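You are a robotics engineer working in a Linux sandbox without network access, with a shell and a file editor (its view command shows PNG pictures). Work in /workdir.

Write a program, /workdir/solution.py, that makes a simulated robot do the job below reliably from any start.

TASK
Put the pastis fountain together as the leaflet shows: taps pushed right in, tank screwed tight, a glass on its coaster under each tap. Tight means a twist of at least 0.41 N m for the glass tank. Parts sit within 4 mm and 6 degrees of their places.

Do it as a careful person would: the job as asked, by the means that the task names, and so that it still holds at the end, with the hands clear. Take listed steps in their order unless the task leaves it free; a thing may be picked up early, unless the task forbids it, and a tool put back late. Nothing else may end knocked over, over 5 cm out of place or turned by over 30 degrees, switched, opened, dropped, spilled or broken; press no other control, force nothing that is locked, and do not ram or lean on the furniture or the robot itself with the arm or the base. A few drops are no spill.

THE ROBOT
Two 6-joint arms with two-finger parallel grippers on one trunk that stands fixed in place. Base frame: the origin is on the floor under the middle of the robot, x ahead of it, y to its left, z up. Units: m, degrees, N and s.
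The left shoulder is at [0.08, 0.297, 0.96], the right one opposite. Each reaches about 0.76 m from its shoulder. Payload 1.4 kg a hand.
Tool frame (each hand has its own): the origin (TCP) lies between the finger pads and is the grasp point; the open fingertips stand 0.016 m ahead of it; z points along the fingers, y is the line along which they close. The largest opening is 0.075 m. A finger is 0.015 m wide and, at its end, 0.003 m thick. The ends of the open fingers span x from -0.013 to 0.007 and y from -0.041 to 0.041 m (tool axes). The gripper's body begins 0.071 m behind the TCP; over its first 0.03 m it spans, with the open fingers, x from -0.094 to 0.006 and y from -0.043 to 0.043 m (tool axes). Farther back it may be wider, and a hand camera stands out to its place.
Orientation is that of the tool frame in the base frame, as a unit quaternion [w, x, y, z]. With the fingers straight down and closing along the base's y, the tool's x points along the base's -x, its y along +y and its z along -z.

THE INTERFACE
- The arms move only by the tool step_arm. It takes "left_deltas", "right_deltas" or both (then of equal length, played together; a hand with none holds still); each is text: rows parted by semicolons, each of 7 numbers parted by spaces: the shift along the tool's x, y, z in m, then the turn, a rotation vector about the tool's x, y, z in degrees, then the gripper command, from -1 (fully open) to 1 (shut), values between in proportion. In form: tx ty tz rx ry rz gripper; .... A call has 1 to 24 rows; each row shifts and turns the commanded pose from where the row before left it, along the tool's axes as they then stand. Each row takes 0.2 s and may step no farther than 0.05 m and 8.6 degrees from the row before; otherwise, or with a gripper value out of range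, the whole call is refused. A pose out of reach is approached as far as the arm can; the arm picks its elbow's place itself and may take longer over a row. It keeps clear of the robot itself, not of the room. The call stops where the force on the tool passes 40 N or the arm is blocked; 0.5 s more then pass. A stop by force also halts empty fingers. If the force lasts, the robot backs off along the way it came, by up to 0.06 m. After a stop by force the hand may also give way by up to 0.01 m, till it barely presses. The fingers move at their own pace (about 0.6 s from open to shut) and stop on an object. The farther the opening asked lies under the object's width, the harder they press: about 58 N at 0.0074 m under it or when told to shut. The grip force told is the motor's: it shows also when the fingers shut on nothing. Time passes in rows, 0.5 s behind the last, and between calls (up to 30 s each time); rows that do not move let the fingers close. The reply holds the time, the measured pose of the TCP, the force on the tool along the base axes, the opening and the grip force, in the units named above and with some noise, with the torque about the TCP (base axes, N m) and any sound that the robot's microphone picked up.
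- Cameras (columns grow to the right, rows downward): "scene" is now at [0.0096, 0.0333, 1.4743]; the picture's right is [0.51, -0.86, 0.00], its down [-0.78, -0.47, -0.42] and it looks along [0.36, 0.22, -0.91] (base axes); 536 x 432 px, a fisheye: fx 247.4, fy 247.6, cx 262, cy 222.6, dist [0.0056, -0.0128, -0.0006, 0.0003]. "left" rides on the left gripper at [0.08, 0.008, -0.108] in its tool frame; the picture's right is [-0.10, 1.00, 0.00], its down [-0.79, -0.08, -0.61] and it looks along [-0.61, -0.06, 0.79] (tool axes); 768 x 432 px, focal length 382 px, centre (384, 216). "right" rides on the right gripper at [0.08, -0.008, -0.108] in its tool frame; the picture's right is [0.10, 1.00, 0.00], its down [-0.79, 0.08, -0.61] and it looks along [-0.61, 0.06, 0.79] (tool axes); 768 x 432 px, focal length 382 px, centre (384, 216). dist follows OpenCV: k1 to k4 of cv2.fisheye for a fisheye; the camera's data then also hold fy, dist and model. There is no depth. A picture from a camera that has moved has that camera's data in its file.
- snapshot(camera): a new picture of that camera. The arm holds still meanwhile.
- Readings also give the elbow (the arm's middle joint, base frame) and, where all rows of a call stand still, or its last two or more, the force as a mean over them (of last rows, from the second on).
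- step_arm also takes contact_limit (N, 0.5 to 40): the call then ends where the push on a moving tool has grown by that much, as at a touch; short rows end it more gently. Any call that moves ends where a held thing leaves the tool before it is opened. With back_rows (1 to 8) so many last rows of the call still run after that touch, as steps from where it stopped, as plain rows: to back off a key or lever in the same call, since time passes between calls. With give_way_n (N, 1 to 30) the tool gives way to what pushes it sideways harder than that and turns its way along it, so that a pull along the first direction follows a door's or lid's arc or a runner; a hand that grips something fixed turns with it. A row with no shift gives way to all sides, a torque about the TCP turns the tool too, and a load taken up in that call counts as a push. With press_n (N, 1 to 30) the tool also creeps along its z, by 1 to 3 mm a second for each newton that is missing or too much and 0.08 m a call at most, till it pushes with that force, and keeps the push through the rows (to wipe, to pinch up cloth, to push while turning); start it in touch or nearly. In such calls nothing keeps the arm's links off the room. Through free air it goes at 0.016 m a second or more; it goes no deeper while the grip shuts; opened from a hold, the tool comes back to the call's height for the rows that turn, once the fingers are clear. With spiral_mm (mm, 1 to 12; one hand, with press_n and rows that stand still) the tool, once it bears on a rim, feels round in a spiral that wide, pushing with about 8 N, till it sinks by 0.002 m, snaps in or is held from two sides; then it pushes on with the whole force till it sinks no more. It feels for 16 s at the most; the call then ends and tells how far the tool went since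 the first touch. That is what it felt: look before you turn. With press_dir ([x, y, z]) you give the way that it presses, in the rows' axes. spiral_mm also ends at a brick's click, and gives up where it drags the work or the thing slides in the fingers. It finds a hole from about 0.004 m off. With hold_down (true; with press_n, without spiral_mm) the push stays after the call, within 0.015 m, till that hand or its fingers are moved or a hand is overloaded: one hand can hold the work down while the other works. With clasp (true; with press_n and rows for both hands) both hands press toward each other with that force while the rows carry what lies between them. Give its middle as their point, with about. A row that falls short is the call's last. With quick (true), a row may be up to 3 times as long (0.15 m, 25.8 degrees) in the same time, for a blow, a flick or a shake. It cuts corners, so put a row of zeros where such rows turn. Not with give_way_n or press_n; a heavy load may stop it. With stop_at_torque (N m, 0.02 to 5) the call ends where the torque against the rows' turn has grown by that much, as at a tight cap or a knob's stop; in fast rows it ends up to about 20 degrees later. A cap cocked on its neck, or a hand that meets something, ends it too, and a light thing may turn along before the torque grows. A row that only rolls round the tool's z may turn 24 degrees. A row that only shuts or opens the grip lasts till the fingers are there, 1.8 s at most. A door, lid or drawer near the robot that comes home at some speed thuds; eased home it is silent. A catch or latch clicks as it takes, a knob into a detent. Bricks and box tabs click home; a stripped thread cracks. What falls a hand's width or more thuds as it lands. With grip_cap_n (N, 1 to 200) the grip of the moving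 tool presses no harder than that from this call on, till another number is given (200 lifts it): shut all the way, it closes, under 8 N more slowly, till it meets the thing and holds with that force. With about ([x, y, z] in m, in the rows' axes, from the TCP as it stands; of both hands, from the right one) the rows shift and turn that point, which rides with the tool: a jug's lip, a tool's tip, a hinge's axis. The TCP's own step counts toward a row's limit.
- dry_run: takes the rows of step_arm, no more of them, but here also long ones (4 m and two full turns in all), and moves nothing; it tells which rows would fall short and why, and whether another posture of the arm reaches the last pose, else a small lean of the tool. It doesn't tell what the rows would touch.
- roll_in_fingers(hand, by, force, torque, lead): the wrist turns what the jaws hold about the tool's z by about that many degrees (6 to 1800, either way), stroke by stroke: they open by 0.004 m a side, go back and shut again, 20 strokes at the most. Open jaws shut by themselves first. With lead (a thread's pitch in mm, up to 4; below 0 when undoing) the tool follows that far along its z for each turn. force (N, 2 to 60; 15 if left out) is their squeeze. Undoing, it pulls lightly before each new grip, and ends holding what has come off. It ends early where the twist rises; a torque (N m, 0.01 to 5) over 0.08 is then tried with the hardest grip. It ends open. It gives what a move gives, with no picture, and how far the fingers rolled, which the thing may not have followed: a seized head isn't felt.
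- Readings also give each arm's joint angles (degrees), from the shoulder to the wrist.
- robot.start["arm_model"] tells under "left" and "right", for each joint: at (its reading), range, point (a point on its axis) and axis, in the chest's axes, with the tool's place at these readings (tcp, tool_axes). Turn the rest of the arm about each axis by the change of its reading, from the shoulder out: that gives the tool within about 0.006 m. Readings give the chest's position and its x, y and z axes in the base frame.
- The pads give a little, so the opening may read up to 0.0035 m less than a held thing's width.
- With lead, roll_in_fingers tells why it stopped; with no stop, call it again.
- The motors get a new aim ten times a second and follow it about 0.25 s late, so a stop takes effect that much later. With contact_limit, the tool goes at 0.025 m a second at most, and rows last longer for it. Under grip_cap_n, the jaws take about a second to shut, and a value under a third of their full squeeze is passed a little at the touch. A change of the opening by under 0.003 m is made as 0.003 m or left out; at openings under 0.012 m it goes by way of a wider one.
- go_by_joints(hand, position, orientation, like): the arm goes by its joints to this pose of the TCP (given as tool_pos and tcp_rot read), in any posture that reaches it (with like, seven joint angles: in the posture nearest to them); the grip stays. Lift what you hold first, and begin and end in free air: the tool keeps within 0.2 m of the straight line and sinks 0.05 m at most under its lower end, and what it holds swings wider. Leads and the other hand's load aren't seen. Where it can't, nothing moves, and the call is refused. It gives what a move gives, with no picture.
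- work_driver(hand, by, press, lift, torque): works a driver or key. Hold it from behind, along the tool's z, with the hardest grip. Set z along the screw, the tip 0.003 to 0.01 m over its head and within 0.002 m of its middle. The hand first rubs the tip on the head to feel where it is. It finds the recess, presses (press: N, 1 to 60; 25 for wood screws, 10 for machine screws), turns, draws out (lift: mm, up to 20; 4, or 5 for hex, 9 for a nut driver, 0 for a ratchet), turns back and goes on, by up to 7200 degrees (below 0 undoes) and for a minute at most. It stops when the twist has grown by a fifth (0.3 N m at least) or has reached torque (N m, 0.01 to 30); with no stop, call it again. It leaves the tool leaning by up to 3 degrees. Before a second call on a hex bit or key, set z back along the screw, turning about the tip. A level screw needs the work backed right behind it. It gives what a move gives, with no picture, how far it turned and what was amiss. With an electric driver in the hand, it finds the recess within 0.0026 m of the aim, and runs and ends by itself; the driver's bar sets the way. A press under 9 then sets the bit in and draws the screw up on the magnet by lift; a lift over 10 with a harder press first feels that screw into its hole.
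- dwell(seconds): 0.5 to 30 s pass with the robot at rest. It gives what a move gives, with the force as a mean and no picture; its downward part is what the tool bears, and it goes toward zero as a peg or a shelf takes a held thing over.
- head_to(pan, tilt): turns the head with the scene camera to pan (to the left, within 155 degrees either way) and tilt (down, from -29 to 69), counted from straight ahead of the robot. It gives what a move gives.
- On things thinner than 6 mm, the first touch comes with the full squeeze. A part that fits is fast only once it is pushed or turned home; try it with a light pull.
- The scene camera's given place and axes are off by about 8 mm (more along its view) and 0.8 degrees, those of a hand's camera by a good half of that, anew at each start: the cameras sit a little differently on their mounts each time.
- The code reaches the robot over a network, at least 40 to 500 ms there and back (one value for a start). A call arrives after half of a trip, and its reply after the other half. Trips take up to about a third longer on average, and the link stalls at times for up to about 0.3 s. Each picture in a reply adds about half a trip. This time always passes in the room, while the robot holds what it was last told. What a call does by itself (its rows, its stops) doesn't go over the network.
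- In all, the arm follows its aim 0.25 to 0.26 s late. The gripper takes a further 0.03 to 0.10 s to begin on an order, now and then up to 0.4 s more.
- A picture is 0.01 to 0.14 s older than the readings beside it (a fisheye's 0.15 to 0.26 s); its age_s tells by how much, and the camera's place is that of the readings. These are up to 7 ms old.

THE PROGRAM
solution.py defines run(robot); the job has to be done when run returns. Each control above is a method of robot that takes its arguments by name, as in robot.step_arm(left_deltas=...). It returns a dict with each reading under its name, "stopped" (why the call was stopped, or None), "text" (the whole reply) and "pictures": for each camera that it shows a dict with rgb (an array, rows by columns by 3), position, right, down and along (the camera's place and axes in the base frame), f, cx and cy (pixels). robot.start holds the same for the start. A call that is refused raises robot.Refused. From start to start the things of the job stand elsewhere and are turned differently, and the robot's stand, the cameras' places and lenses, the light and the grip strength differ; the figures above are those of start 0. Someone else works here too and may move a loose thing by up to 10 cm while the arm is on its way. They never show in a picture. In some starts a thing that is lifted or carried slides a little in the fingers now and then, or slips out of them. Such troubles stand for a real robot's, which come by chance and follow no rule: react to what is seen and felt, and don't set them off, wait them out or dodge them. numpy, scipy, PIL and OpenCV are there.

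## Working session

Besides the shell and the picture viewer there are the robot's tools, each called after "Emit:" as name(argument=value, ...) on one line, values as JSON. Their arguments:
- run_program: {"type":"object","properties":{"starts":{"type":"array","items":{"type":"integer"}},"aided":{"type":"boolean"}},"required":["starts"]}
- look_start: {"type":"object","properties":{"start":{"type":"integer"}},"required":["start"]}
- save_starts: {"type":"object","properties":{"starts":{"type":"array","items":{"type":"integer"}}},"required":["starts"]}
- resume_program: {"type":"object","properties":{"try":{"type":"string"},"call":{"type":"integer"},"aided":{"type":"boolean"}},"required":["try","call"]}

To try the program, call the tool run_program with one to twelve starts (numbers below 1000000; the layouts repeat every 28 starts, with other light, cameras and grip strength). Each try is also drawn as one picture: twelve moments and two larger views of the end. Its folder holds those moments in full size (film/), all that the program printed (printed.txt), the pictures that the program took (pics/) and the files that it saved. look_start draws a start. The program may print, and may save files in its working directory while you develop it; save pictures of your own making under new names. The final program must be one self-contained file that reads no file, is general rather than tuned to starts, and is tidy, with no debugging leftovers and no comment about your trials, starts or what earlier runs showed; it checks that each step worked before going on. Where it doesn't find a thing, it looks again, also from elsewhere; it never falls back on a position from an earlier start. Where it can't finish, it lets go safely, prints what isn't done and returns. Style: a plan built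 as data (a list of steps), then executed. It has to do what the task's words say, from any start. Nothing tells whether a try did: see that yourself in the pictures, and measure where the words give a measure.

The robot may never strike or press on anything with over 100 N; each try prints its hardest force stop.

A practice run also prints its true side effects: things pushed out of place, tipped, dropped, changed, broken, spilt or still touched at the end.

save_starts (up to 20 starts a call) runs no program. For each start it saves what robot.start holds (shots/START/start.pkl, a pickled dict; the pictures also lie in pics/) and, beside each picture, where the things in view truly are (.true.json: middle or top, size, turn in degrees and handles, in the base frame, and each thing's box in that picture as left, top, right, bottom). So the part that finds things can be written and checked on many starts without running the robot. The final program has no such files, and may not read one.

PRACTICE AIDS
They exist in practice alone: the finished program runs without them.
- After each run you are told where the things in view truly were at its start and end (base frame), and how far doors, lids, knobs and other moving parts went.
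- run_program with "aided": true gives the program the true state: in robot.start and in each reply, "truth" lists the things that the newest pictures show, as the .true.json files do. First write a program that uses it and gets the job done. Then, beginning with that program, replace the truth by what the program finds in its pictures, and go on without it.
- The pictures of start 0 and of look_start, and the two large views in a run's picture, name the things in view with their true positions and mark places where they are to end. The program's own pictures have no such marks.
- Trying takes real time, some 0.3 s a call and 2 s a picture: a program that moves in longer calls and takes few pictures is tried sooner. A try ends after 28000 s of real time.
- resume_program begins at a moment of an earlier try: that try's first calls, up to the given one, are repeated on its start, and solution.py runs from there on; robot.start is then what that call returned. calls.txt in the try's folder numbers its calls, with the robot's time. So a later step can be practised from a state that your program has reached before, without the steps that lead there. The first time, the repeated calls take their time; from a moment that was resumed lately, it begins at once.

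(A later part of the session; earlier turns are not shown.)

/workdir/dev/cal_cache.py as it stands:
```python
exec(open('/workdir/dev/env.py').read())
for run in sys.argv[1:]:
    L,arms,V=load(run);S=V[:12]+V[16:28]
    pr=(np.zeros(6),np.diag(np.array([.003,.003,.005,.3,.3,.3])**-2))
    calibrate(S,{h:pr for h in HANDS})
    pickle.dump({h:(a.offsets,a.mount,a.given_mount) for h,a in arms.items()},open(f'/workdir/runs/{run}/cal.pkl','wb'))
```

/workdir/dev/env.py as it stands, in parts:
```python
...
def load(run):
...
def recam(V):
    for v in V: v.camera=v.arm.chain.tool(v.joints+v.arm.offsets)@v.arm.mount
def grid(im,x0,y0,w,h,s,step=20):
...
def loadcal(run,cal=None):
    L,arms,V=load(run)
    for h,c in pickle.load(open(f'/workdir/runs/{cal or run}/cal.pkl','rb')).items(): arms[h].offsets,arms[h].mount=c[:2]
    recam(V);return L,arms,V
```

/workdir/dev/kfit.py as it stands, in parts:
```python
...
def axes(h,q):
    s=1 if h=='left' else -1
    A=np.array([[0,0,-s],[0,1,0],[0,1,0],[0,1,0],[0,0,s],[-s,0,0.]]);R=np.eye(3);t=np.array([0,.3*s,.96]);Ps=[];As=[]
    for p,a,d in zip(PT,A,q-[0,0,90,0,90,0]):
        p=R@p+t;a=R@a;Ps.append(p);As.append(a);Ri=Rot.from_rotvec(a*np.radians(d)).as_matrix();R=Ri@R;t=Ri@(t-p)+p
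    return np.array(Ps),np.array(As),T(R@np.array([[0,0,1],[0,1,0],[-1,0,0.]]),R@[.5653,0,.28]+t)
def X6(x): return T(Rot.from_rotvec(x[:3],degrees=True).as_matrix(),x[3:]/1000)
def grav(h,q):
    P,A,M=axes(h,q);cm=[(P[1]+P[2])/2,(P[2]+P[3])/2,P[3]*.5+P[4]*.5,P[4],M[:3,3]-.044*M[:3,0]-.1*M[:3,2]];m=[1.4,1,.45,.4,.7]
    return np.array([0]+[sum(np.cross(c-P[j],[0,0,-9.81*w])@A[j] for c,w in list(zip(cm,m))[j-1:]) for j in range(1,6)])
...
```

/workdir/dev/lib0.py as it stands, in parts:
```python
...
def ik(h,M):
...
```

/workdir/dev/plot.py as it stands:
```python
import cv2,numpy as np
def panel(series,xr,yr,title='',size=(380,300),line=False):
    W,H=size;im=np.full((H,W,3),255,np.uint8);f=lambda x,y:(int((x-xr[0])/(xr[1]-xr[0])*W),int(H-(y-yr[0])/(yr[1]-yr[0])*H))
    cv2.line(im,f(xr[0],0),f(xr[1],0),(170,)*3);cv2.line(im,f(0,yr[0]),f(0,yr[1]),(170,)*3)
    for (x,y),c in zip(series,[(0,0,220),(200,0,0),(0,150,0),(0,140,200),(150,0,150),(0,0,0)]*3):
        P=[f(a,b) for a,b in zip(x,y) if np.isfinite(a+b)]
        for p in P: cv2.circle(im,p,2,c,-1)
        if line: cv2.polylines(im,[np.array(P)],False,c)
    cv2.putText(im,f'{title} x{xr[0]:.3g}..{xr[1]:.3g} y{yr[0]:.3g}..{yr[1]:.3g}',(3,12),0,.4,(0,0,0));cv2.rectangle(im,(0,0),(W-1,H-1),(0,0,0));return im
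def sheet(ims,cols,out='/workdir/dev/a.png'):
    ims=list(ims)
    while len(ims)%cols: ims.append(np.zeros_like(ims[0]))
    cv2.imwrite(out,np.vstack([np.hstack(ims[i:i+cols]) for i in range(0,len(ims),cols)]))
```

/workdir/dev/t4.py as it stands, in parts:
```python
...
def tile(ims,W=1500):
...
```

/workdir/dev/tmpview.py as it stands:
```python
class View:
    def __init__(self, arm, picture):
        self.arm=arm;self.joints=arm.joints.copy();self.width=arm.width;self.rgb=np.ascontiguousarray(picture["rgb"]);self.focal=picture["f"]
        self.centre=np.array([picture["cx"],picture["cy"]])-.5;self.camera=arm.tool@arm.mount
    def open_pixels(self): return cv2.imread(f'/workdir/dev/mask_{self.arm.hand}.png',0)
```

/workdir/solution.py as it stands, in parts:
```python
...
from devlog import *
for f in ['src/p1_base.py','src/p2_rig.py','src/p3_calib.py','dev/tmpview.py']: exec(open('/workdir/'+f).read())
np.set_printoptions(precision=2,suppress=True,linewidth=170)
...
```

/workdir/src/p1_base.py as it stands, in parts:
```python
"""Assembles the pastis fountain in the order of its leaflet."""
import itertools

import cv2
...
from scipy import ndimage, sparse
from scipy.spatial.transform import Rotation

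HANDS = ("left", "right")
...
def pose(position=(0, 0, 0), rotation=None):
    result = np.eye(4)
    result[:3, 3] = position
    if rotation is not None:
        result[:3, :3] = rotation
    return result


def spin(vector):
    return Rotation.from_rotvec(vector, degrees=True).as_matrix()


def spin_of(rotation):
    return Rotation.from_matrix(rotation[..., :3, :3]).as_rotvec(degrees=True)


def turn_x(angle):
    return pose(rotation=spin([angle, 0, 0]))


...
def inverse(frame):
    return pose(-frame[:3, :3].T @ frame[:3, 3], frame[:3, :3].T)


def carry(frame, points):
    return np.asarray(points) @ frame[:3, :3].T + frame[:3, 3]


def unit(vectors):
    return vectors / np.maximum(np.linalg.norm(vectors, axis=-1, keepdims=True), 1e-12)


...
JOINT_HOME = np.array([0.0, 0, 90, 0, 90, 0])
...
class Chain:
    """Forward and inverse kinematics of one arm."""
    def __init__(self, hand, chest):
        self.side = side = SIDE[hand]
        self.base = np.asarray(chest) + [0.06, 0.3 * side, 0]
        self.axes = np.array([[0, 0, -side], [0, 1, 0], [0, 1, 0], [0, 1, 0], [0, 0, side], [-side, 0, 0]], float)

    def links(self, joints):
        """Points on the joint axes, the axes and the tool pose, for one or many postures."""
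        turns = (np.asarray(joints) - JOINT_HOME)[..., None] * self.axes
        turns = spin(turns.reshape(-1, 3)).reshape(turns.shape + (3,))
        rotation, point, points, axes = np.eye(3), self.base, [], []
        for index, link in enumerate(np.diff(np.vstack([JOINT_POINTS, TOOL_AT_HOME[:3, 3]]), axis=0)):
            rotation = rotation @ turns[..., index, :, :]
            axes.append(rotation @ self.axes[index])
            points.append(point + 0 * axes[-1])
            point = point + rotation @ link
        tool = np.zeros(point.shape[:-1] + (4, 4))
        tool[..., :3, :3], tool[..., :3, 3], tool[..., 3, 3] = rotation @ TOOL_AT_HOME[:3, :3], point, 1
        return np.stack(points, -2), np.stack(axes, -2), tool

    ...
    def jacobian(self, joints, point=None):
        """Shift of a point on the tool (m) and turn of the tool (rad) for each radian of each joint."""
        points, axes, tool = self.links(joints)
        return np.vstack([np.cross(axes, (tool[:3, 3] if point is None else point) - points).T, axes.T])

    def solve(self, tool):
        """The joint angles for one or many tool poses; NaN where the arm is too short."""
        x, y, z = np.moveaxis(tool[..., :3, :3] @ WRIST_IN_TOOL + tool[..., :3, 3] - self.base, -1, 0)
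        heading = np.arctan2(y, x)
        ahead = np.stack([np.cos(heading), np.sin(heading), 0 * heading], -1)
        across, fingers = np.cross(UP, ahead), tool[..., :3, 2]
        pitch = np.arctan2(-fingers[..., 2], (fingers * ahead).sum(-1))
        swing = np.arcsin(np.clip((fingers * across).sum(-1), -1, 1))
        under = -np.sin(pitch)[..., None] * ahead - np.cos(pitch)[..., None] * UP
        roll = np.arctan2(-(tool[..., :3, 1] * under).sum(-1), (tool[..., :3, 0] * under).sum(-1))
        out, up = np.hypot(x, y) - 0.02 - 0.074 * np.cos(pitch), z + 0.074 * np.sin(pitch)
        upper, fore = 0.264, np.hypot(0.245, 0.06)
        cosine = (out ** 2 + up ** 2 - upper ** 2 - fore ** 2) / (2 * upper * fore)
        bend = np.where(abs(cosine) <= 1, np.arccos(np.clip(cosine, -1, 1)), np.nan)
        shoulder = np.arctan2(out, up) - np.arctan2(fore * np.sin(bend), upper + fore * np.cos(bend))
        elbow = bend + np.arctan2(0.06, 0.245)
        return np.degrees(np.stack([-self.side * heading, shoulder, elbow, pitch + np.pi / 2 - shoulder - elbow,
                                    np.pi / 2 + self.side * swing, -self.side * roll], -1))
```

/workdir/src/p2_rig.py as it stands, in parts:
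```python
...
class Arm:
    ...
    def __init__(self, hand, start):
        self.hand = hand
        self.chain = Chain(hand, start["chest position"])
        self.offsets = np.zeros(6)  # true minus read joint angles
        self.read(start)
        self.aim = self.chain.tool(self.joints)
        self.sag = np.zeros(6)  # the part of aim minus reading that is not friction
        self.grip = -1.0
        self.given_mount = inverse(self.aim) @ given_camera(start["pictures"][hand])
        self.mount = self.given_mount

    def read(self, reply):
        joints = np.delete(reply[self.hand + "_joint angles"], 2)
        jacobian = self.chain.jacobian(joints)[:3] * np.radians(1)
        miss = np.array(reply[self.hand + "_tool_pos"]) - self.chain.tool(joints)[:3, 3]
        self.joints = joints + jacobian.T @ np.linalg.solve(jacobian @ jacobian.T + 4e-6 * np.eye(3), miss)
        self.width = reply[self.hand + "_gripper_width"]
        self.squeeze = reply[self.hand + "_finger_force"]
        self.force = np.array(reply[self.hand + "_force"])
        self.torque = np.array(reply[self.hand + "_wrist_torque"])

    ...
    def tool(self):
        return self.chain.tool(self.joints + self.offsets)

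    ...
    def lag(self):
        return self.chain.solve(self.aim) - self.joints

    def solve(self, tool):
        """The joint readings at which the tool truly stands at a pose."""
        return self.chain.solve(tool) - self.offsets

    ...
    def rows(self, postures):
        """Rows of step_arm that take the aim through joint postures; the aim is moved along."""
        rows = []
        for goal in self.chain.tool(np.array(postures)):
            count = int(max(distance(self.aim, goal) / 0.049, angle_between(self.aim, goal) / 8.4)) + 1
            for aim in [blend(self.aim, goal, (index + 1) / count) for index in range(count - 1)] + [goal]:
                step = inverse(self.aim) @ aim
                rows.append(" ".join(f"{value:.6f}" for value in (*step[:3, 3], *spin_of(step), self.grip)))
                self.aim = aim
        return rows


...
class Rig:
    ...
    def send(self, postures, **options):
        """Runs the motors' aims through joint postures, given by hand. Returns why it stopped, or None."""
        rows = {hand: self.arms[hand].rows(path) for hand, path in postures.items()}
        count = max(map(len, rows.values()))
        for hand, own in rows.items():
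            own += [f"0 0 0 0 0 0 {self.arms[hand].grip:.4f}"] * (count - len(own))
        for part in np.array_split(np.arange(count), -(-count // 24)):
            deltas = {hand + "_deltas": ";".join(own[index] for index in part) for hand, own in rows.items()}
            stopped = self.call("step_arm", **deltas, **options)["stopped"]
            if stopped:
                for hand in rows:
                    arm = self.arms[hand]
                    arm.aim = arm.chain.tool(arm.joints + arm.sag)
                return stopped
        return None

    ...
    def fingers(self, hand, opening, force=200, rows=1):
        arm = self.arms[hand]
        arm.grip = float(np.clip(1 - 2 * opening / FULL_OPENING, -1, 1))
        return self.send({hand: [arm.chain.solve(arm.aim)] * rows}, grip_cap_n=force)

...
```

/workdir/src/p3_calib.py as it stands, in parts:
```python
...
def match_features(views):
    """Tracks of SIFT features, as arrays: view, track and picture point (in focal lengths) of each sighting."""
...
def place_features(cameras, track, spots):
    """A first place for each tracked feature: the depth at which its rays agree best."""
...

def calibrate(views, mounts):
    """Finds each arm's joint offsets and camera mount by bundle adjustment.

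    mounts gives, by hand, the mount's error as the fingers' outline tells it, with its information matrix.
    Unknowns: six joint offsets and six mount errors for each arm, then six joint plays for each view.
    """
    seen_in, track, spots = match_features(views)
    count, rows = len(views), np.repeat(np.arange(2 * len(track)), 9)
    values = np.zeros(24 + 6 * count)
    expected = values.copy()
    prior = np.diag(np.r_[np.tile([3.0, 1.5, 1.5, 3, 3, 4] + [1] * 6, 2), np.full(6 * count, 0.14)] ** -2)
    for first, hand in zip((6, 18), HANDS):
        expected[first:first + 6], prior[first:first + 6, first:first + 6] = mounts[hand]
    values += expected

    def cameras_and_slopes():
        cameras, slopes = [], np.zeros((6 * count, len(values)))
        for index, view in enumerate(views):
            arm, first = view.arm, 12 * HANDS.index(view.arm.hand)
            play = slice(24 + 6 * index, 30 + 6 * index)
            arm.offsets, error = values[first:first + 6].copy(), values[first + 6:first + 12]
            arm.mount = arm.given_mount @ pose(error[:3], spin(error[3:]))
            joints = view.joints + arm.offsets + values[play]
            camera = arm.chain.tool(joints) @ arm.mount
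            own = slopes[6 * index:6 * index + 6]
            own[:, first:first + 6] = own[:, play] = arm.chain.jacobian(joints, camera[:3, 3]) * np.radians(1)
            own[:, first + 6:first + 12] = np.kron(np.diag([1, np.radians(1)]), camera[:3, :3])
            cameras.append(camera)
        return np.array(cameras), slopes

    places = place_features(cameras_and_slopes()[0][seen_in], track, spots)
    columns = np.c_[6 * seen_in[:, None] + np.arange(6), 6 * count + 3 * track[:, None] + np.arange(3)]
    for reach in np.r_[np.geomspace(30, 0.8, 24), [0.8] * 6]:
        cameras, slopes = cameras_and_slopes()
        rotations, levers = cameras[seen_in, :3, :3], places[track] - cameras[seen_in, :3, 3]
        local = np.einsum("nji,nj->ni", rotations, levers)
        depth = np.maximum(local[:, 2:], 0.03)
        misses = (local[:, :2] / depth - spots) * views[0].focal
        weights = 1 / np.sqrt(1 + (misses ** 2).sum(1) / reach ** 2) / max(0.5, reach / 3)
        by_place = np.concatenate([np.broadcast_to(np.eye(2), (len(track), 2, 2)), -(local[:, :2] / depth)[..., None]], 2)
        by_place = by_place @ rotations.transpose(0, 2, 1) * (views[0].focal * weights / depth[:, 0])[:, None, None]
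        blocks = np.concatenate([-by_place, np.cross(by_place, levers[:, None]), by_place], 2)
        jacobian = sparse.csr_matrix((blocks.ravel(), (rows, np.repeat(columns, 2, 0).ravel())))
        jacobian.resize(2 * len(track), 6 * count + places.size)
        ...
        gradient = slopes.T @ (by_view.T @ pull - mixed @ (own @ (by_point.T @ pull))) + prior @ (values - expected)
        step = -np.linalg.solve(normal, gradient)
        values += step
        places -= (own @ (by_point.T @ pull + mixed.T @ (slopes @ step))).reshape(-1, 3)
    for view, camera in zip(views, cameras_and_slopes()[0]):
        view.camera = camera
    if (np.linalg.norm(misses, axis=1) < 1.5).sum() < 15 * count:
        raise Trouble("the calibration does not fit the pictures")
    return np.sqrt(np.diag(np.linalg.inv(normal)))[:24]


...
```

```bash
cd /workdir && python dev/kfit.py 006_start1 006_start7 2>&1 | grep -v '^[0-9]* [lr] ' ; cat > dev/t7.py <<'E'
exec(open('/workdir/dev/env.py').read())
import json
def truth(s):
    T={}
    for f in glob.glob(f'/workdir/shots/{s}/pics/*.true.json'):
        for t in json.load(open(f))['things']: T[(t['name'],tuple(t['centre']))]=t
    return list(T.values())
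def tri(V,cams,pts):
    A=np.zeros((3,3));b=np.zeros(3)
    for v,c,p in zip(V,cams,pts):
        r=unit(c[:3,:3]@np.r_[(p-v.centre)/v.focal,1]);P=np.eye(3)-np.outer(r,r);A+=P;b+=P@c[:3,3]
    return np.linalg.solve(A,b)
for s in (0,14,23):
    L,arms,V=loadcal(f'008_start{s}');V=V[:12]+V[16:28]
    for h,a in arms.items():
        e=[(a.chain.tool(v.joints+a.offsets)-a.chain.tool(v.joints))[:3,3]*1000 for v in V if v.arm is a]
        print(s,h,a.offsets,'tcp err mean',np.mean(e,0),'sd',np.std(e,0))
    for t in truth(s):
        if t['name'] not in('rubber seal','fountain lid','blue coaster'): continue
        c=np.array(t['centre'])+[0,0,.013*(t['name']=='fountain lid')]
        for h in HANDS:
            U=[];P=[]
            for v in V:
                if v.arm.hand!=h: continue
                f=np.log(v.rgb+10.);m=(f[...,0]-f[...,1]>.9)&(v.rgb[...,0]>100) if 'seal' in t['name'] else (f[...,2]-f[...,0]>.5)
                q=carry(inverse(v.camera),c)
                if q[2]<.05: continue
                p=q[:2]/q[2]*v.focal+v.centre;n,lab,st,ce=cv2.connectedComponentsWithStats(m.astype(np.uint8))
                bad=cv2.dilate(255-v.open_pixels(),np.ones((9,9)))>0;bad[[0,-1]]=1;bad[:,[0,-1]]=1
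                k=[i for i in range(1,n) if st[i,4]>60 and np.linalg.norm(ce[i]-p)<.035/q[2]*382 and not bad[lab==i].any()]
                if k: i=max(k,key=lambda i:st[i,4]);U.append(v);P.append(st[i,:2]+st[i,2:4]/2-.5)
            if len(U)>2: print('    ',t['name'],c,h,len(U),(tri(U,[v.camera for v in U],P)-c)*1000)
E
python dev/t7.py
```

```text
006_start1 0 gauge [ 0.3 -2.2 -0.5 15.8 -3.7 -3.1  0.6]
   left off [ 1.8  0.6 -0.3 -3.6  2.9 -2.5] cam [-0.4 -0.3 -0.1 -1.  -0.5  0.9] sag [-0. -0. -0. -0.  0. -0.] rms [0.14 0.08 0.13 0.63 0.71 0.66]
   right off [-1.2  0.7  0.3 -2.  -1.2 -3. ] cam [ 0.1 -0.1 -0.3  2.5  2.8  1.6] sag [0. 0. 0. 0. 0. 0.] rms [0.17 0.14 0.14 0.75 0.87 0.55]
006_start1 1 gauge [ 0.3 -2.2 -0.5 15.3 -3.5 -3.1  0.5]
   left off [ 1.8  0.1 -1.7 -3.4  2.9 -2.5] cam [-0.5 -0.3 -0.1 -1.1 -1.1  1.7] sag [0.   0.04 0.26 0.02 0.89 0.  ] rms [0.13 0.09 0.12 0.63 0.68 0.5 ]
   right off [-1.2  0.6  0.9 -1.9 -1.2 -3. ] cam [ 0.  -0.1 -0.4  2.8  2.2  2.2] sag [ 0.    0.01 -0.13  0.48 -0.06  0.  ] rms [0.17 0.11 0.14 0.65 0.89 0.48]
006_start7 0 gauge [ 0.5  1.2  2.  -5.5  1.5 -3.5 -1.7]
   left off [-0.3  0.1  0.7  0.6  1.1  7.6] cam [ 0.   0.1 -0.3  3.4 -0.6 -5.2] sag [-0.  0. -0. -0. -0.  0.] rms [0.12 0.12 0.12 0.51 0.96 0.72]
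   right off [ 0.2  0.6  0.4 -0.5 -0.4 -0.2] cam [ 0.6 -0.1  0.  -1.7 -0.4  8.6] sag [0. 0. 0. 0. 0. 0.] rms [0.13 0.11 0.13 0.7  0.83 0.58]
006_start7 1 gauge [ 0.5  1.3  2.  -6.4  1.6 -2.7 -1.8]
   left off [-0.3 -0.5  1.   0.9  1.1  7.6] cam [-0.1  0.1 -0.3  3.3 -1.4 -4.3] sag [-0.    0.06 -0.09  0.67  1.2  -0.  ] rms [0.09 0.08 0.12 0.48 0.91 0.63]
   right off [ 0.3  0.1  0.8 -0.3 -0.4 -0.2] cam [ 0.5 -0.1 -0.  -1.5 -0.6  9.1] sag [ 0.    0.04 -0.07  0.24  0.59  0.  ] rms [0.11 0.08 0.13 0.67 0.79 0.49]
0 left [-0.    0.69 -0.69  0.11 -1.68 -1.85] tcp err mean [ 1.77 -3.57 -1.09] sd [1.84 0.98 1.18]
0 right [-1.12  0.39 -0.52  1.74 -0.73  4.85] tcp err mean [-4.23 -2.46 -0.51] sd [2.67 2.83 1.49]
     blue coaster [0.44 0.33 0.75] left 3 [-1.15 -6.    3.26]
     blue coaster [ 0.46 -0.04  0.75] left 6 [-10.95   0.55  13.3 ]
     blue coaster [ 0.46 -0.04  0.75] right 5 [-6.41 -3.08  6.03]
     rubber seal [0.43 0.52 0.75] left 3 [ 0.03 -2.37 -2.98]
     fountain lid [ 0.55 -0.26  0.78] left 3 [ -1.81 -12.94  -6.71]
     fountain lid [ 0.55 -0.26  0.78] right 9 [-9.35 -3.45 -1.05]
14 left [-1.96  0.73  0.06  4.07 -1.43 -0.35] tcp err mean [-14.3   10.07  -5.62] sd [3.94 7.19 4.68]
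14 right [ 1.2   0.62 -0.37  0.45 -0.82 -1.06] tcp err mean [-1.64  8.96 -2.36] sd [3.8  1.78 0.93]
     blue coaster [0.42 0.19 0.75] left 4 [-16.46  11.48   6.44]
     blue coaster [0.42 0.19 0.75] right 5 [-20.3    9.8    3.68]
     blue coaster [ 0.39 -0.1   0.75] left 5 [-13.16   6.62   0.19]
     blue coaster [ 0.39 -0.1   0.75] right 4 [-11.36   9.33   4.2 ]
     rubber seal [0.44 0.43 0.75] left 3 [-24.92   9.04  -2.43]
     fountain lid [ 0.58 -0.24  0.78] right 8 [-7.67 14.37 -5.44]
23 left [ 2.49  0.25 -0.65 -2.01 -0.03 -2.32] tcp err mean [  7.55 -15.78   2.43] sd [6.76 5.34 2.67]
23 right [-3.45  0.26  0.98  2.5  -2.51 -5.05] tcp err mean [-10.64 -18.94  -6.67] sd [6.83 7.12 3.71]
     blue coaster [0.38 0.1  0.75] left 4 [ -1.01 -14.28   1.  ]
     blue coaster [0.38 0.1  0.75] right 5 [-0.42 -9.74 -1.03]
     blue coaster [ 0.34 -0.06  0.75] right 4 [-10.02 -10.68   2.61]
     rubber seal [0.4  0.39 0.75] left 3 [ 12.87 -13.55  -1.78]
     fountain lid [ 0.42 -0.18  0.78] left 5 [-12.3  -16.02  -3.56]
     fountain lid [ 0.42 -0.18  0.78] right 5 [-13.35 -14.91  -2.45]
```

```bash
cd /workdir && cat > dev/kfit2.py <<'E'
import sys;sys.path.insert(0,'/workdir/dev')
from kfit import *
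for run in sys.argv[1:]:
    V,X,K=pickle.load(open(f'/workdir/runs/{run}/sfm.pkl','rb'));V=[v for v in V if v['nobs']>50]
    for v in V:
        v['q']=ik(v['h'],v['tool']);v['g']=grav(v['h'],v['q']);v['ct']=np.linalg.inv(v['tool'])@v['C']
    N=24
    for name,ub,ua,ug,us in (('joint',0,0,0,1),('joint+base',1,0,0,1),('alpha',0,1,0,1),('base+grav',1,0,1,1),('base+grav noscale',1,0,1,0),('all',1,1,1,1)):
      def res(x,full=False):
        G=X6(x[:6]);o=[]
        for v in V:
            y=x[8:8+N] if v['h']=='left' else x[8+N:]
            M=axes(v['h'],v['q']+y[:6]+ug*y[12:18]*v['g'])[2];M0=axes(v['h'],v['q'])[2]
            M[:3,3]+=ub*y[18:21]/1000-ua*x[7]*(M-M0)[:3,3]
            C=M@v['ct']@X6(y[6:12])
            Ct=v['Ct'].copy();Ct[:3,3]=(Ct[:3,3]-[.4,0,.9])*(1+x[6]/100);Ct=G@Ct;Ct[:3,3]+=[.4,0,.9]
            o.append(np.r_[Rot.from_matrix(Ct[:3,:3]@C[:3,:3].T).as_rotvec(degrees=True),(Ct-C)[:3,3]*1000])
        o=np.array(o)
        if full: return o
        return np.r_[(o*[4,4,4,1,1,1]).ravel(),x[:8]/30,np.tile([.2]*6+[2]*3+[.2]*3+[.3]*6+[.03]*6,2)*x[8:]]
      if not us: continue
      r=least_squares(res,np.zeros(8+2*N));x=r.x;o=res(x,True)
      print(run,name,'cost %.1f'%r.cost,'gauge',x[:8].round(2));
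      for h,y in(('left',x[8:8+N]),('right',x[8+N:])):
        m=np.array([v['h']==h for v in V]);print('  ',h[0],'off',y[:6].round(1),'cam',y[6:12].round(1),'sag',y[12:18].round(2),'base',y[18:21].round(1),'rms',o[m].std(0).round(2))
E
python dev/kfit2.py 006_start1 006_start7
```

```text
006_start1 joint cost 85.0 gauge [ 0.3  -2.24 -0.54 15.79 -3.77 -3.29  0.56 -0.  ]
   l off [ 1.8  0.6 -0.3 -3.7  3.  -2.6] cam [-0.4 -0.3 -0.2 -1.1 -0.6  0.9] sag [ 0.  0. -0. -0. -0. -0.] base [-0.  0. -0.] rms [0.14 0.08 0.13 0.63 0.71 0.66]
   r off [-1.2  0.7  0.3 -1.9 -1.1 -3.1] cam [ 0.  -0.2 -0.3  2.8  2.8  1.6] sag [0. 0. 0. 0. 0. 0.] base [0. 0. 0.] rms [0.17 0.15 0.14 0.76 0.87 0.56]
006_start1 joint+base cost 74.4 gauge [ 0.34 -2.28  0.36  9.67  0.98 -1.71  0.36 -0.  ]
   l off [ 0.8  0.5  0.2 -4.   3.  -2.7] cam [-0.4 -0.3 -0.2 -0.9 -1.8  1.9] sag [-0.  0.  0.  0.  0.  0.] base [-10.6  -2.5   4.4] rms [0.13 0.08 0.12 0.43 0.73 0.67]
   r off [-0.4  0.6 -0.1 -1.4 -1.1 -3.3] cam [-0.  -0.2 -0.2  2.1  3.5  1. ] sag [ 0. -0. -0. -0.  0. -0.] base [-1.3  1.4 -2.3] rms [0.16 0.15 0.14 0.61 0.77 0.55]
006_start1 alpha cost 84.9 gauge [ 0.3  -2.24 -0.54 15.74 -3.75 -3.31  0.55  0.01]
   l off [ 1.8  0.7 -0.3 -3.7  3.  -2.6] cam [-0.4 -0.3 -0.2 -1.1 -0.5  0.9] sag [-0. -0. -0. -0.  0.  0.] base [ 0. -0.  0.] rms [0.14 0.08 0.13 0.63 0.71 0.65]
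   r off [-1.2  0.7  0.3 -2.  -1.1 -3.1] cam [ 0.  -0.2 -0.3  2.8  2.8  1.6] sag [0. 0. 0. 0. 0. 0.] base [0. 0. 0.] rms [0.16 0.15 0.14 0.76 0.87 0.56]
006_start1 base+grav cost 63.1 gauge [ 0.33 -2.28  0.37  9.22  1.   -1.44  0.23  0.  ]
   l off [ 0.8 -0.  -1.4 -3.7  2.9 -2.7] cam [-0.6 -0.3 -0.2 -1.  -2.5  2.9] sag [-0.    0.04  0.28  0.09  1.39  0.  ] base [-10.3  -2.9   4.1] rms [0.11 0.08 0.12 0.43 0.71 0.48]
   r off [-0.4  0.3  1.  -1.4 -1.1 -3.3] cam [-0.  -0.2 -0.2  2.3  3.   1.5] sag [ 0.    0.02 -0.21  0.49 -0.08  0.  ] base [-1.   1.6 -2.3] rms [0.17 0.1  0.14 0.52 0.78 0.45]
006_start1 all cost 62.9 gauge [ 0.34 -2.27  0.68  9.11  2.18 -1.44  0.19  0.04]
   l off [ 0.5  0.1 -1.2 -3.7  2.9 -2.7] cam [-0.6 -0.3 -0.2 -0.9 -2.4  2.9] sag [0.   0.04 0.24 0.13 1.35 0.  ] base [-11.9  -3.7   4.2] rms [0.11 0.08 0.12 0.42 0.71 0.48]
   r off [-0.1  0.3  1.1 -1.5 -1.1 -3.3] cam [-0.  -0.2 -0.2  2.1  3.1  1.5] sag [-0.    0.02 -0.23  0.52 -0.06  0.  ] base [ 0.6  1.1 -2.4] rms [0.17 0.1  0.14 0.52 0.78 0.46]
006_start7 joint cost 89.1 gauge [ 0.48  1.3   1.97 -5.5   1.53 -3.91 -1.74 -0.  ]
   l off [-0.3  0.2  0.8  0.5  1.2  7.8] cam [ 0.1 -0.  -0.2  3.9 -0.6 -5.3] sag [-0.  0. -0.  0.  0.  0.] base [-0. -0. -0.] rms [0.11 0.11 0.12 0.53 0.96 0.74]
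   r off [ 0.2  0.6  0.5 -0.6 -0.4 -0.2] cam [ 0.6 -0.1  0.  -1.8 -0.5  8.7] sag [0. 0. 0. 0. 0. 0.] base [0. 0. 0.] rms [0.12 0.1  0.13 0.7  0.83 0.59]
006_start7 joint+base cost 71.1 gauge [ 0.49  1.37  1.72 -3.21  0.42 -3.36 -1.35  0.  ]
   l off [0.1 0.4 0.8 0.3 1.1 7.9] cam [ 0.1  0.  -0.2  3.6 -0.8 -5.6] sag [ 0. -0.  0. -0. -0. -0.] base [3.1 2.7 2.6] rms [0.11 0.11 0.12 0.47 0.87 0.6 ]
   r off [ 0.2  0.8  0.2 -0.6 -0.4  0. ] cam [ 0.7 -0.1 -0.  -0.9 -0.6  8.8] sag [ 0.  0. -0. -0.  0. -0.] base [ 0.9 -3.2  1.6] rms [0.11 0.09 0.13 0.51 0.75 0.51]
006_start7 alpha cost 83.0 gauge [ 0.47  1.37  1.99 -6.29  1.95 -4.43 -1.85 -0.37]
   l off [-0.1  0.4  0.4  0.7  1.1  8. ] cam [ 0.1  0.1 -0.2  5.9 -0.  -5.4] sag [-0.  0. -0. -0. -0. -0.] base [-0.  0.  0.] rms [0.11 0.11 0.13 0.51 0.89 0.77]
   r off [ 0.2  0.6  0.3 -0.2 -0.4 -0.3] cam [ 0.6 -0.   0.  -1.5 -0.3  8.9] sag [0. 0. 0. 0. 0. 0.] base [0. 0. 0.] rms [0.12 0.1  0.13 0.6  0.82 0.55]
006_start7 base+grav cost 60.9 gauge [ 0.47  1.4   1.73 -3.67  0.41 -2.95 -1.49 -0.  ]
   l off [ 0.1 -0.1  0.6  0.6  1.1  7.9] cam [-0.   0.  -0.2  3.5 -1.4 -4.7] sag [ 0.    0.04 -0.    0.51  1.09  0.  ] base [3.4 2.3 1.7] rms [0.08 0.07 0.12 0.38 0.86 0.6 ]
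   r off [ 0.2  0.4  0.2 -0.5 -0.4  0. ] cam [ 0.7 -0.1 -0.  -0.8 -1.1  9.5] sag [ 0.    0.03  0.    0.23  0.44 -0.  ] base [ 1.1 -2.8  2. ] rms [0.1  0.05 0.13 0.43 0.74 0.45]
006_start7 all cost 60.5 gauge [ 0.47  1.41  1.64 -3.82  0.11 -2.96 -1.55 -0.1 ]
   l off [0.2 0.  0.8 0.7 1.1 7.9] cam [ 0.   0.  -0.2  4.  -1.4 -4.7] sag [-0.    0.03 -0.07  0.56  1.05 -0.  ] base [4.  2.3 1.7] rms [0.08 0.07 0.12 0.38 0.85 0.61]
   r off [ 0.1  0.4  0.4 -0.4 -0.4 -0. ] cam [ 0.7 -0.1 -0.  -0.8 -1.   9.5] sag [-0.    0.03 -0.02  0.24  0.44 -0.  ] base [ 0.7 -2.5  1.9] rms [0.1  0.05 0.13 0.42 0.74 0.45]
```

```bash
cd /workdir && python - <<'E'
import re
s=open('src/p1_base.py').read()
s=s.replace('''        self.base = np.asarray(chest) + [0.06, 0.3 * side, 0]
''','''        self.base = np.asarray(chest) + [0.06, 0.3 * side, 0]
        self.offsets = np.zeros(6)  # true minus read joint angles
''')
s=s.replace("turns = (np.asarray(joints) - JOINT_HOME)","turns = (joints + self.offsets - JOINT_HOME)")
s=s.replace('''        return np.degrees(np.stack([-self.side * heading, shoulder, elbow, pitch + np.pi / 2 - shoulder - elbow,
                                    np.pi / 2 + self.side * swing, -self.side * roll], -1))''','''        return np.degrees(np.stack([-self.side * heading, shoulder, elbow, pitch + np.pi / 2 - shoulder - elbow,
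                                    np.pi / 2 + self.side * swing, -self.side * roll], -1)) - self.offsets''')
s=s.replace("import itertools\n","import copy\nimport functools\nimport itertools\n").replace("from scipy.spatial.transform","from scipy.spatial import ConvexHull\nfrom scipy.spatial.transform")
s=s.replace('''def turn_x(angle):''','''def nudge(values):
    """The pose of three shifts and a rotation vector."""
    return pose(values[:3], spin(values[3:6]))


def turn_x(angle):''')
open('src/p1_base.py','w').write(s)
s=open('src/p2_rig.py').read()
s=s.replace('''        self.chain = Chain(hand, start["chest position"])
        self.offsets = np.zeros(6)  # true minus read joint angles
''','''        self.told = Chain(hand, start["chest position"])  # the arm as its readings tell it
        self.chain = Chain(hand, start["chest position"])  # the arm as it truly is
''')
s=s.replace("self.aim = self.chain.tool(self.joints)","self.aim = self.told.tool(self.joints)")
s=s.replace("jacobian = self.chain.jacobian(joints)[:3]","jacobian = self.told.jacobian(joints)[:3]").replace("- self.chain.tool(joints)[:3, 3]","- self.told.tool(joints)[:3, 3]")
s=s.replace("return self.chain.tool(self.joints + self.offsets)","return self.chain.tool(self.joints)").replace("self.chain.solve(self.aim)","self.told.solve(self.aim)").replace("self.chain.solve(tool) - self.offsets","self.chain.solve(tool)")
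s=s.replace("for goal in self.chain.tool(","for goal in self.told.tool(").replace("arm.aim = arm.chain.tool(","arm.aim = arm.told.tool(").replace("arm.chain.solve(arm.aim)","arm.told.solve(arm.aim)")
open('src/p2_rig.py','w').write(s)
s=open('src/p3_calib.py').read()
a=s.index('def calibrate');b=s.index('    places = place_features(cameras_and_slopes')
s=s[:a]+'''def calibrate(views, mounts):
    """Finds each arm's joint offsets, shift and camera mount by bundle adjustment; returns the features' places.

    mounts gives, by hand, the mount's error as the fingers' outline tells it, with its information matrix.
    Unknowns: six offsets, six mount errors and three shifts for each arm, then six joint plays for each view.
    """
    seen_in, track, spots = match_features(views)
    count, rows = len(views), np.repeat(np.arange(2 * len(track)), 9)
    expected = np.zeros(30 + 6 * count)
    prior = np.diag(np.r_[np.tile([2.0, 1.5, 1.5, 3, 3, 4] + [1] * 9, 2), np.full(6 * count, 0.14)] ** -2)
    for first, hand in zip((0, 15), HANDS):
        mount = slice(first + 6, first + 12)
        expected[mount], prior[mount, mount] = mounts[hand]
        slope = np.mean([view.arm.told.jacobian(view.joints)[:3] for view in views if view.arm.hand == hand], 0)
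        tool_error = np.c_[slope * np.radians(1), np.zeros((3, 6)), np.eye(3)] / 0.003
        prior[first:first + 15, first:first + 15] += tool_error.T @ tool_error
    values = expected.copy()

    def cameras_and_slopes():
        cameras, slopes = [], np.zeros((6 * count, len(values)))
        for index, view in enumerate(views):
            arm, first = view.arm, 15 * HANDS.index(view.arm.hand)
            play = slice(30 + 6 * index, 36 + 6 * index)
            arm.chain.offsets = values[first:first + 6].copy()
            arm.chain.base = arm.told.base + values[first + 12:first + 15]
            arm.mount = arm.given_mount @ nudge(values[first + 6:first + 12])
            joints = view.joints + values[play]
            camera = arm.chain.tool(joints) @ arm.mount
            own = slopes[6 * index:6 * index + 6]
            own[:, first:first + 6] = own[:, play] = arm.chain.jacobian(joints, camera[:3, 3]) * np.radians(1)
            own[:, first + 6:first + 12] = np.kron(np.diag([1, np.radians(1)]), camera[:3, :3])
            own[:3, first + 12:first + 15] = np.eye(3)
            cameras.append(camera)
        return np.array(cameras), slopes

'''+s[b:]
s=s.replace("    return np.sqrt(np.diag(np.linalg.inv(normal)))[:24]","    return places[np.bincount(track, np.linalg.norm(misses, axis=1)) < np.bincount(track)]")
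open('src/p3_calib.py','w').write(s)
s=open('dev/env.py').read()
s=s.replace("v.arm.chain.tool(v.joints+v.arm.offsets)","v.arm.chain.tool(v.joints)").replace("arms[h].offsets,arms[h].mount=c[:2]","arms[h].chain.offsets,arms[h].chain.base,arms[h].mount=c[:3]")
s+='''
import json
def truth(s):
    T={}
    for f in glob.glob(f'/workdir/shots/{s%28}/pics/*.true.json'):
        for t in json.load(open(f))['things']: T[(t['name'],tuple(t['centre']))]=t
    return list(T.values())
def savecal(run,arms,V):
    pickle.dump({h:(a.chain.offsets,a.chain.base,a.mount) for h,a in arms.items()},open(f'/workdir/runs/{run}/cal.pkl','wb'))
    pickle.dump({v.index:v.camera for v in V},open(f'/workdir/runs/{run}/cams.pkl','wb'))
def usecams(run,V):
    C=pickle.load(open(f'/workdir/runs/{run}/cams.pkl','rb'))
    for v in V: v.camera=C.get(v.index,v.camera)
def tile(ims,W=1500,out='a'):
    rows=[[]]
    for i in ims:
        if rows[-1] and sum(j.shape[1] for j in rows[-1])+i.shape[1]>W: rows.append([])
        rows[-1].append(i)
    o_=[]
    for r in rows:
        h=max(i.shape[0] for i in r);o=np.hstack([cv2.copyMakeBorder(i,0,h-i.shape[0],0,0,0) for i in r]);o_.append(cv2.copyMakeBorder(o,0,0,0,max(0,W-o.shape[1]),0)[:,:W])
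    cv2.imwrite(f'/workdir/dev/{out}.png',np.vstack(o_))
'''
open('dev/env.py','w').write(s)
open('dev/cal_cache.py','w').write('''exec(open('/workdir/dev/env.py').read())
for run in sys.argv[1:]:
    L,arms,V=load(run);S=V[:12]+V[16:28] if run[:3]=='008' else V[:-2] if run[:3]=='005' else V[:24]
    pr=(np.zeros(6),np.diag(np.array([.003,.003,.005,.3,.3,.3])**-2))
    calibrate(S,{h:fit_mount([v for v in S if v.arm.hand==h]) if 'fit_mount' in globals() else pr for h in HANDS});savecal(run,arms,S)
    for h,a in arms.items():
        e=inverse(a.given_mount)@a.mount;print(run,h,a.chain.offsets,(a.chain.base-a.told.base)*1000,e[:3,3]*1000,spin_of(e))
''')
s=open('dev/t7.py').read().replace("a.chain.tool(v.joints+a.offsets)-a.chain.tool(v.joints)","a.chain.tool(v.joints)-a.told.tool(v.joints)").replace("a.offsets","a.chain.offsets")
open('dev/t7.py','w').write(s)
E
python dev/cal_cache.py 008_start0 008_start14 008_start23 005_start23; python dev/t7.py
```

```text
008_start0 left [-0.51  0.85 -0.07 -0.66 -1.71 -1.76] [-2.74  1.7   5.48] [ 2.65 -1.19 -3.07] [0.1  0.27 0.16]
008_start0 right [-0.16  0.36 -0.49  1.66 -0.82  5.14] [ 4.99 -5.   -0.1 ] [ 1.42  2.88 -2.47] [ 0.39 -0.04 -0.04]
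008_start14 left [-0.39  0.82 -0.14  4.2  -1.48 -0.27] [15.33  0.75  4.3 ] [-3.28  0.21 -4.03] [ 0.06 -0.19 -0.04]
008_start14 right [-0.12  0.68  0.03 -0.   -0.86 -0.93] [ 0.07 -2.27  6.31] [ 4.07 -0.25 -4.41] [-0.08 -0.06 -0.17]
008_start23 left [ 0.23  0.23 -0.42 -2.21 -0.02 -2.34] [-10.3    2.56   2.94] [0.59 4.24 1.25] [ 0.48 -0.15 -0.1 ]
008_start23 right [-1.37  0.18  0.32  3.23 -2.47 -5.15] [12.78  5.43 -0.49] [-4.29  1.18 12.83] [ 0.36 -0.39 -0.24]
005_start23 left [ 0.51 -0.02  0.61 -2.78  0.15 -2.31] [-7.64  3.38  4.8 ] [1.42 4.37 1.78] [ 0.39 -0.24 -0.19]
005_start23 right [-0.49 -0.76  2.37  2.58 -1.46 -4.21] [22.33  3.59  2.37] [-4.25 -1.67 14.18] [-0.15 -0.18 -0.07]
0 left [-0.51  0.85 -0.07 -0.66 -1.71 -1.76] tcp err mean [0.07 1.1  0.67] sd [0.79 1.32 1.37]
0 right [-0.16  0.36 -0.49  1.66 -0.82  5.14] tcp err mean [ 0.06 -1.04 -0.47] sd [2.1  2.28 1.41]
     blue coaster [0.44 0.33 0.75] left 3 [-3.73 -1.34  3.9 ]
     blue coaster [ 0.46 -0.04  0.75] left 6 [-10.     4.66  13.93]
     blue coaster [ 0.46 -0.04  0.75] right 5 [-4.96 -0.21  6.81]
     rubber seal [0.43 0.52 0.75] left 3 [-4.52  2.64 -2.14]
     fountain lid [ 0.55 -0.26  0.78] left 3 [ 0.77 -6.2  -4.57]
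     fountain lid [ 0.55 -0.26  0.78] right 9 [-4.03  0.62 -0.66]
14 left [-0.39  0.82 -0.14  4.2  -1.48 -0.27] tcp err mean [ 0.04  1.2  -0.93] sd [1.27 6.65 4.67]
14 right [-0.12  0.68  0.03 -0.   -0.86 -0.93] tcp err mean [-0.13 -1.29  1.82] sd [0.66 0.27 1.  ]
     blue coaster [0.42 0.19 0.75] left 4 [-3.86  2.79 11.01]
     blue coaster [0.42 0.19 0.75] right 5 [-8.16  0.16  8.15]
     blue coaster [ 0.39 -0.1   0.75] left 5 [-8.36 -1.69  4.59]
     blue coaster [ 0.39 -0.1   0.75] right 4 [-6.16  0.15  8.6 ]
     rubber seal [0.44 0.43 0.75] left 3 [-5.87  0.04  1.91]
     fountain lid [ 0.58 -0.24  0.78] right 8 [-5.58  0.36 -1.17]
23 left [ 0.23  0.23 -0.42 -2.21 -0.02 -2.34] tcp err mean [-0.48  1.36  4.5 ] sd [1.35 4.29 2.65]
23 right [-1.37  0.18  0.32  3.23 -2.47 -5.15] tcp err mean [ 0.53 -1.08 -3.74] sd [2.59 5.98 3.72]
     blue coaster [0.38 0.1  0.75] left 4 [-3.28  1.16  3.29]
     blue coaster [0.38 0.1  0.75] right 5 [-2.71  6.51  1.34]
     blue coaster [ 0.34 -0.06  0.75] right 4 [-6.24  4.03  5.17]
     rubber seal [0.4  0.39 0.75] left 3 [-0.72  3.03  0.64]
     fountain lid [ 0.42 -0.18  0.78] left 5 [-3.51  1.1  -1.15]
     fountain lid [ 0.42 -0.18  0.78] right 5 [-4.9   2.8   0.17]
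```

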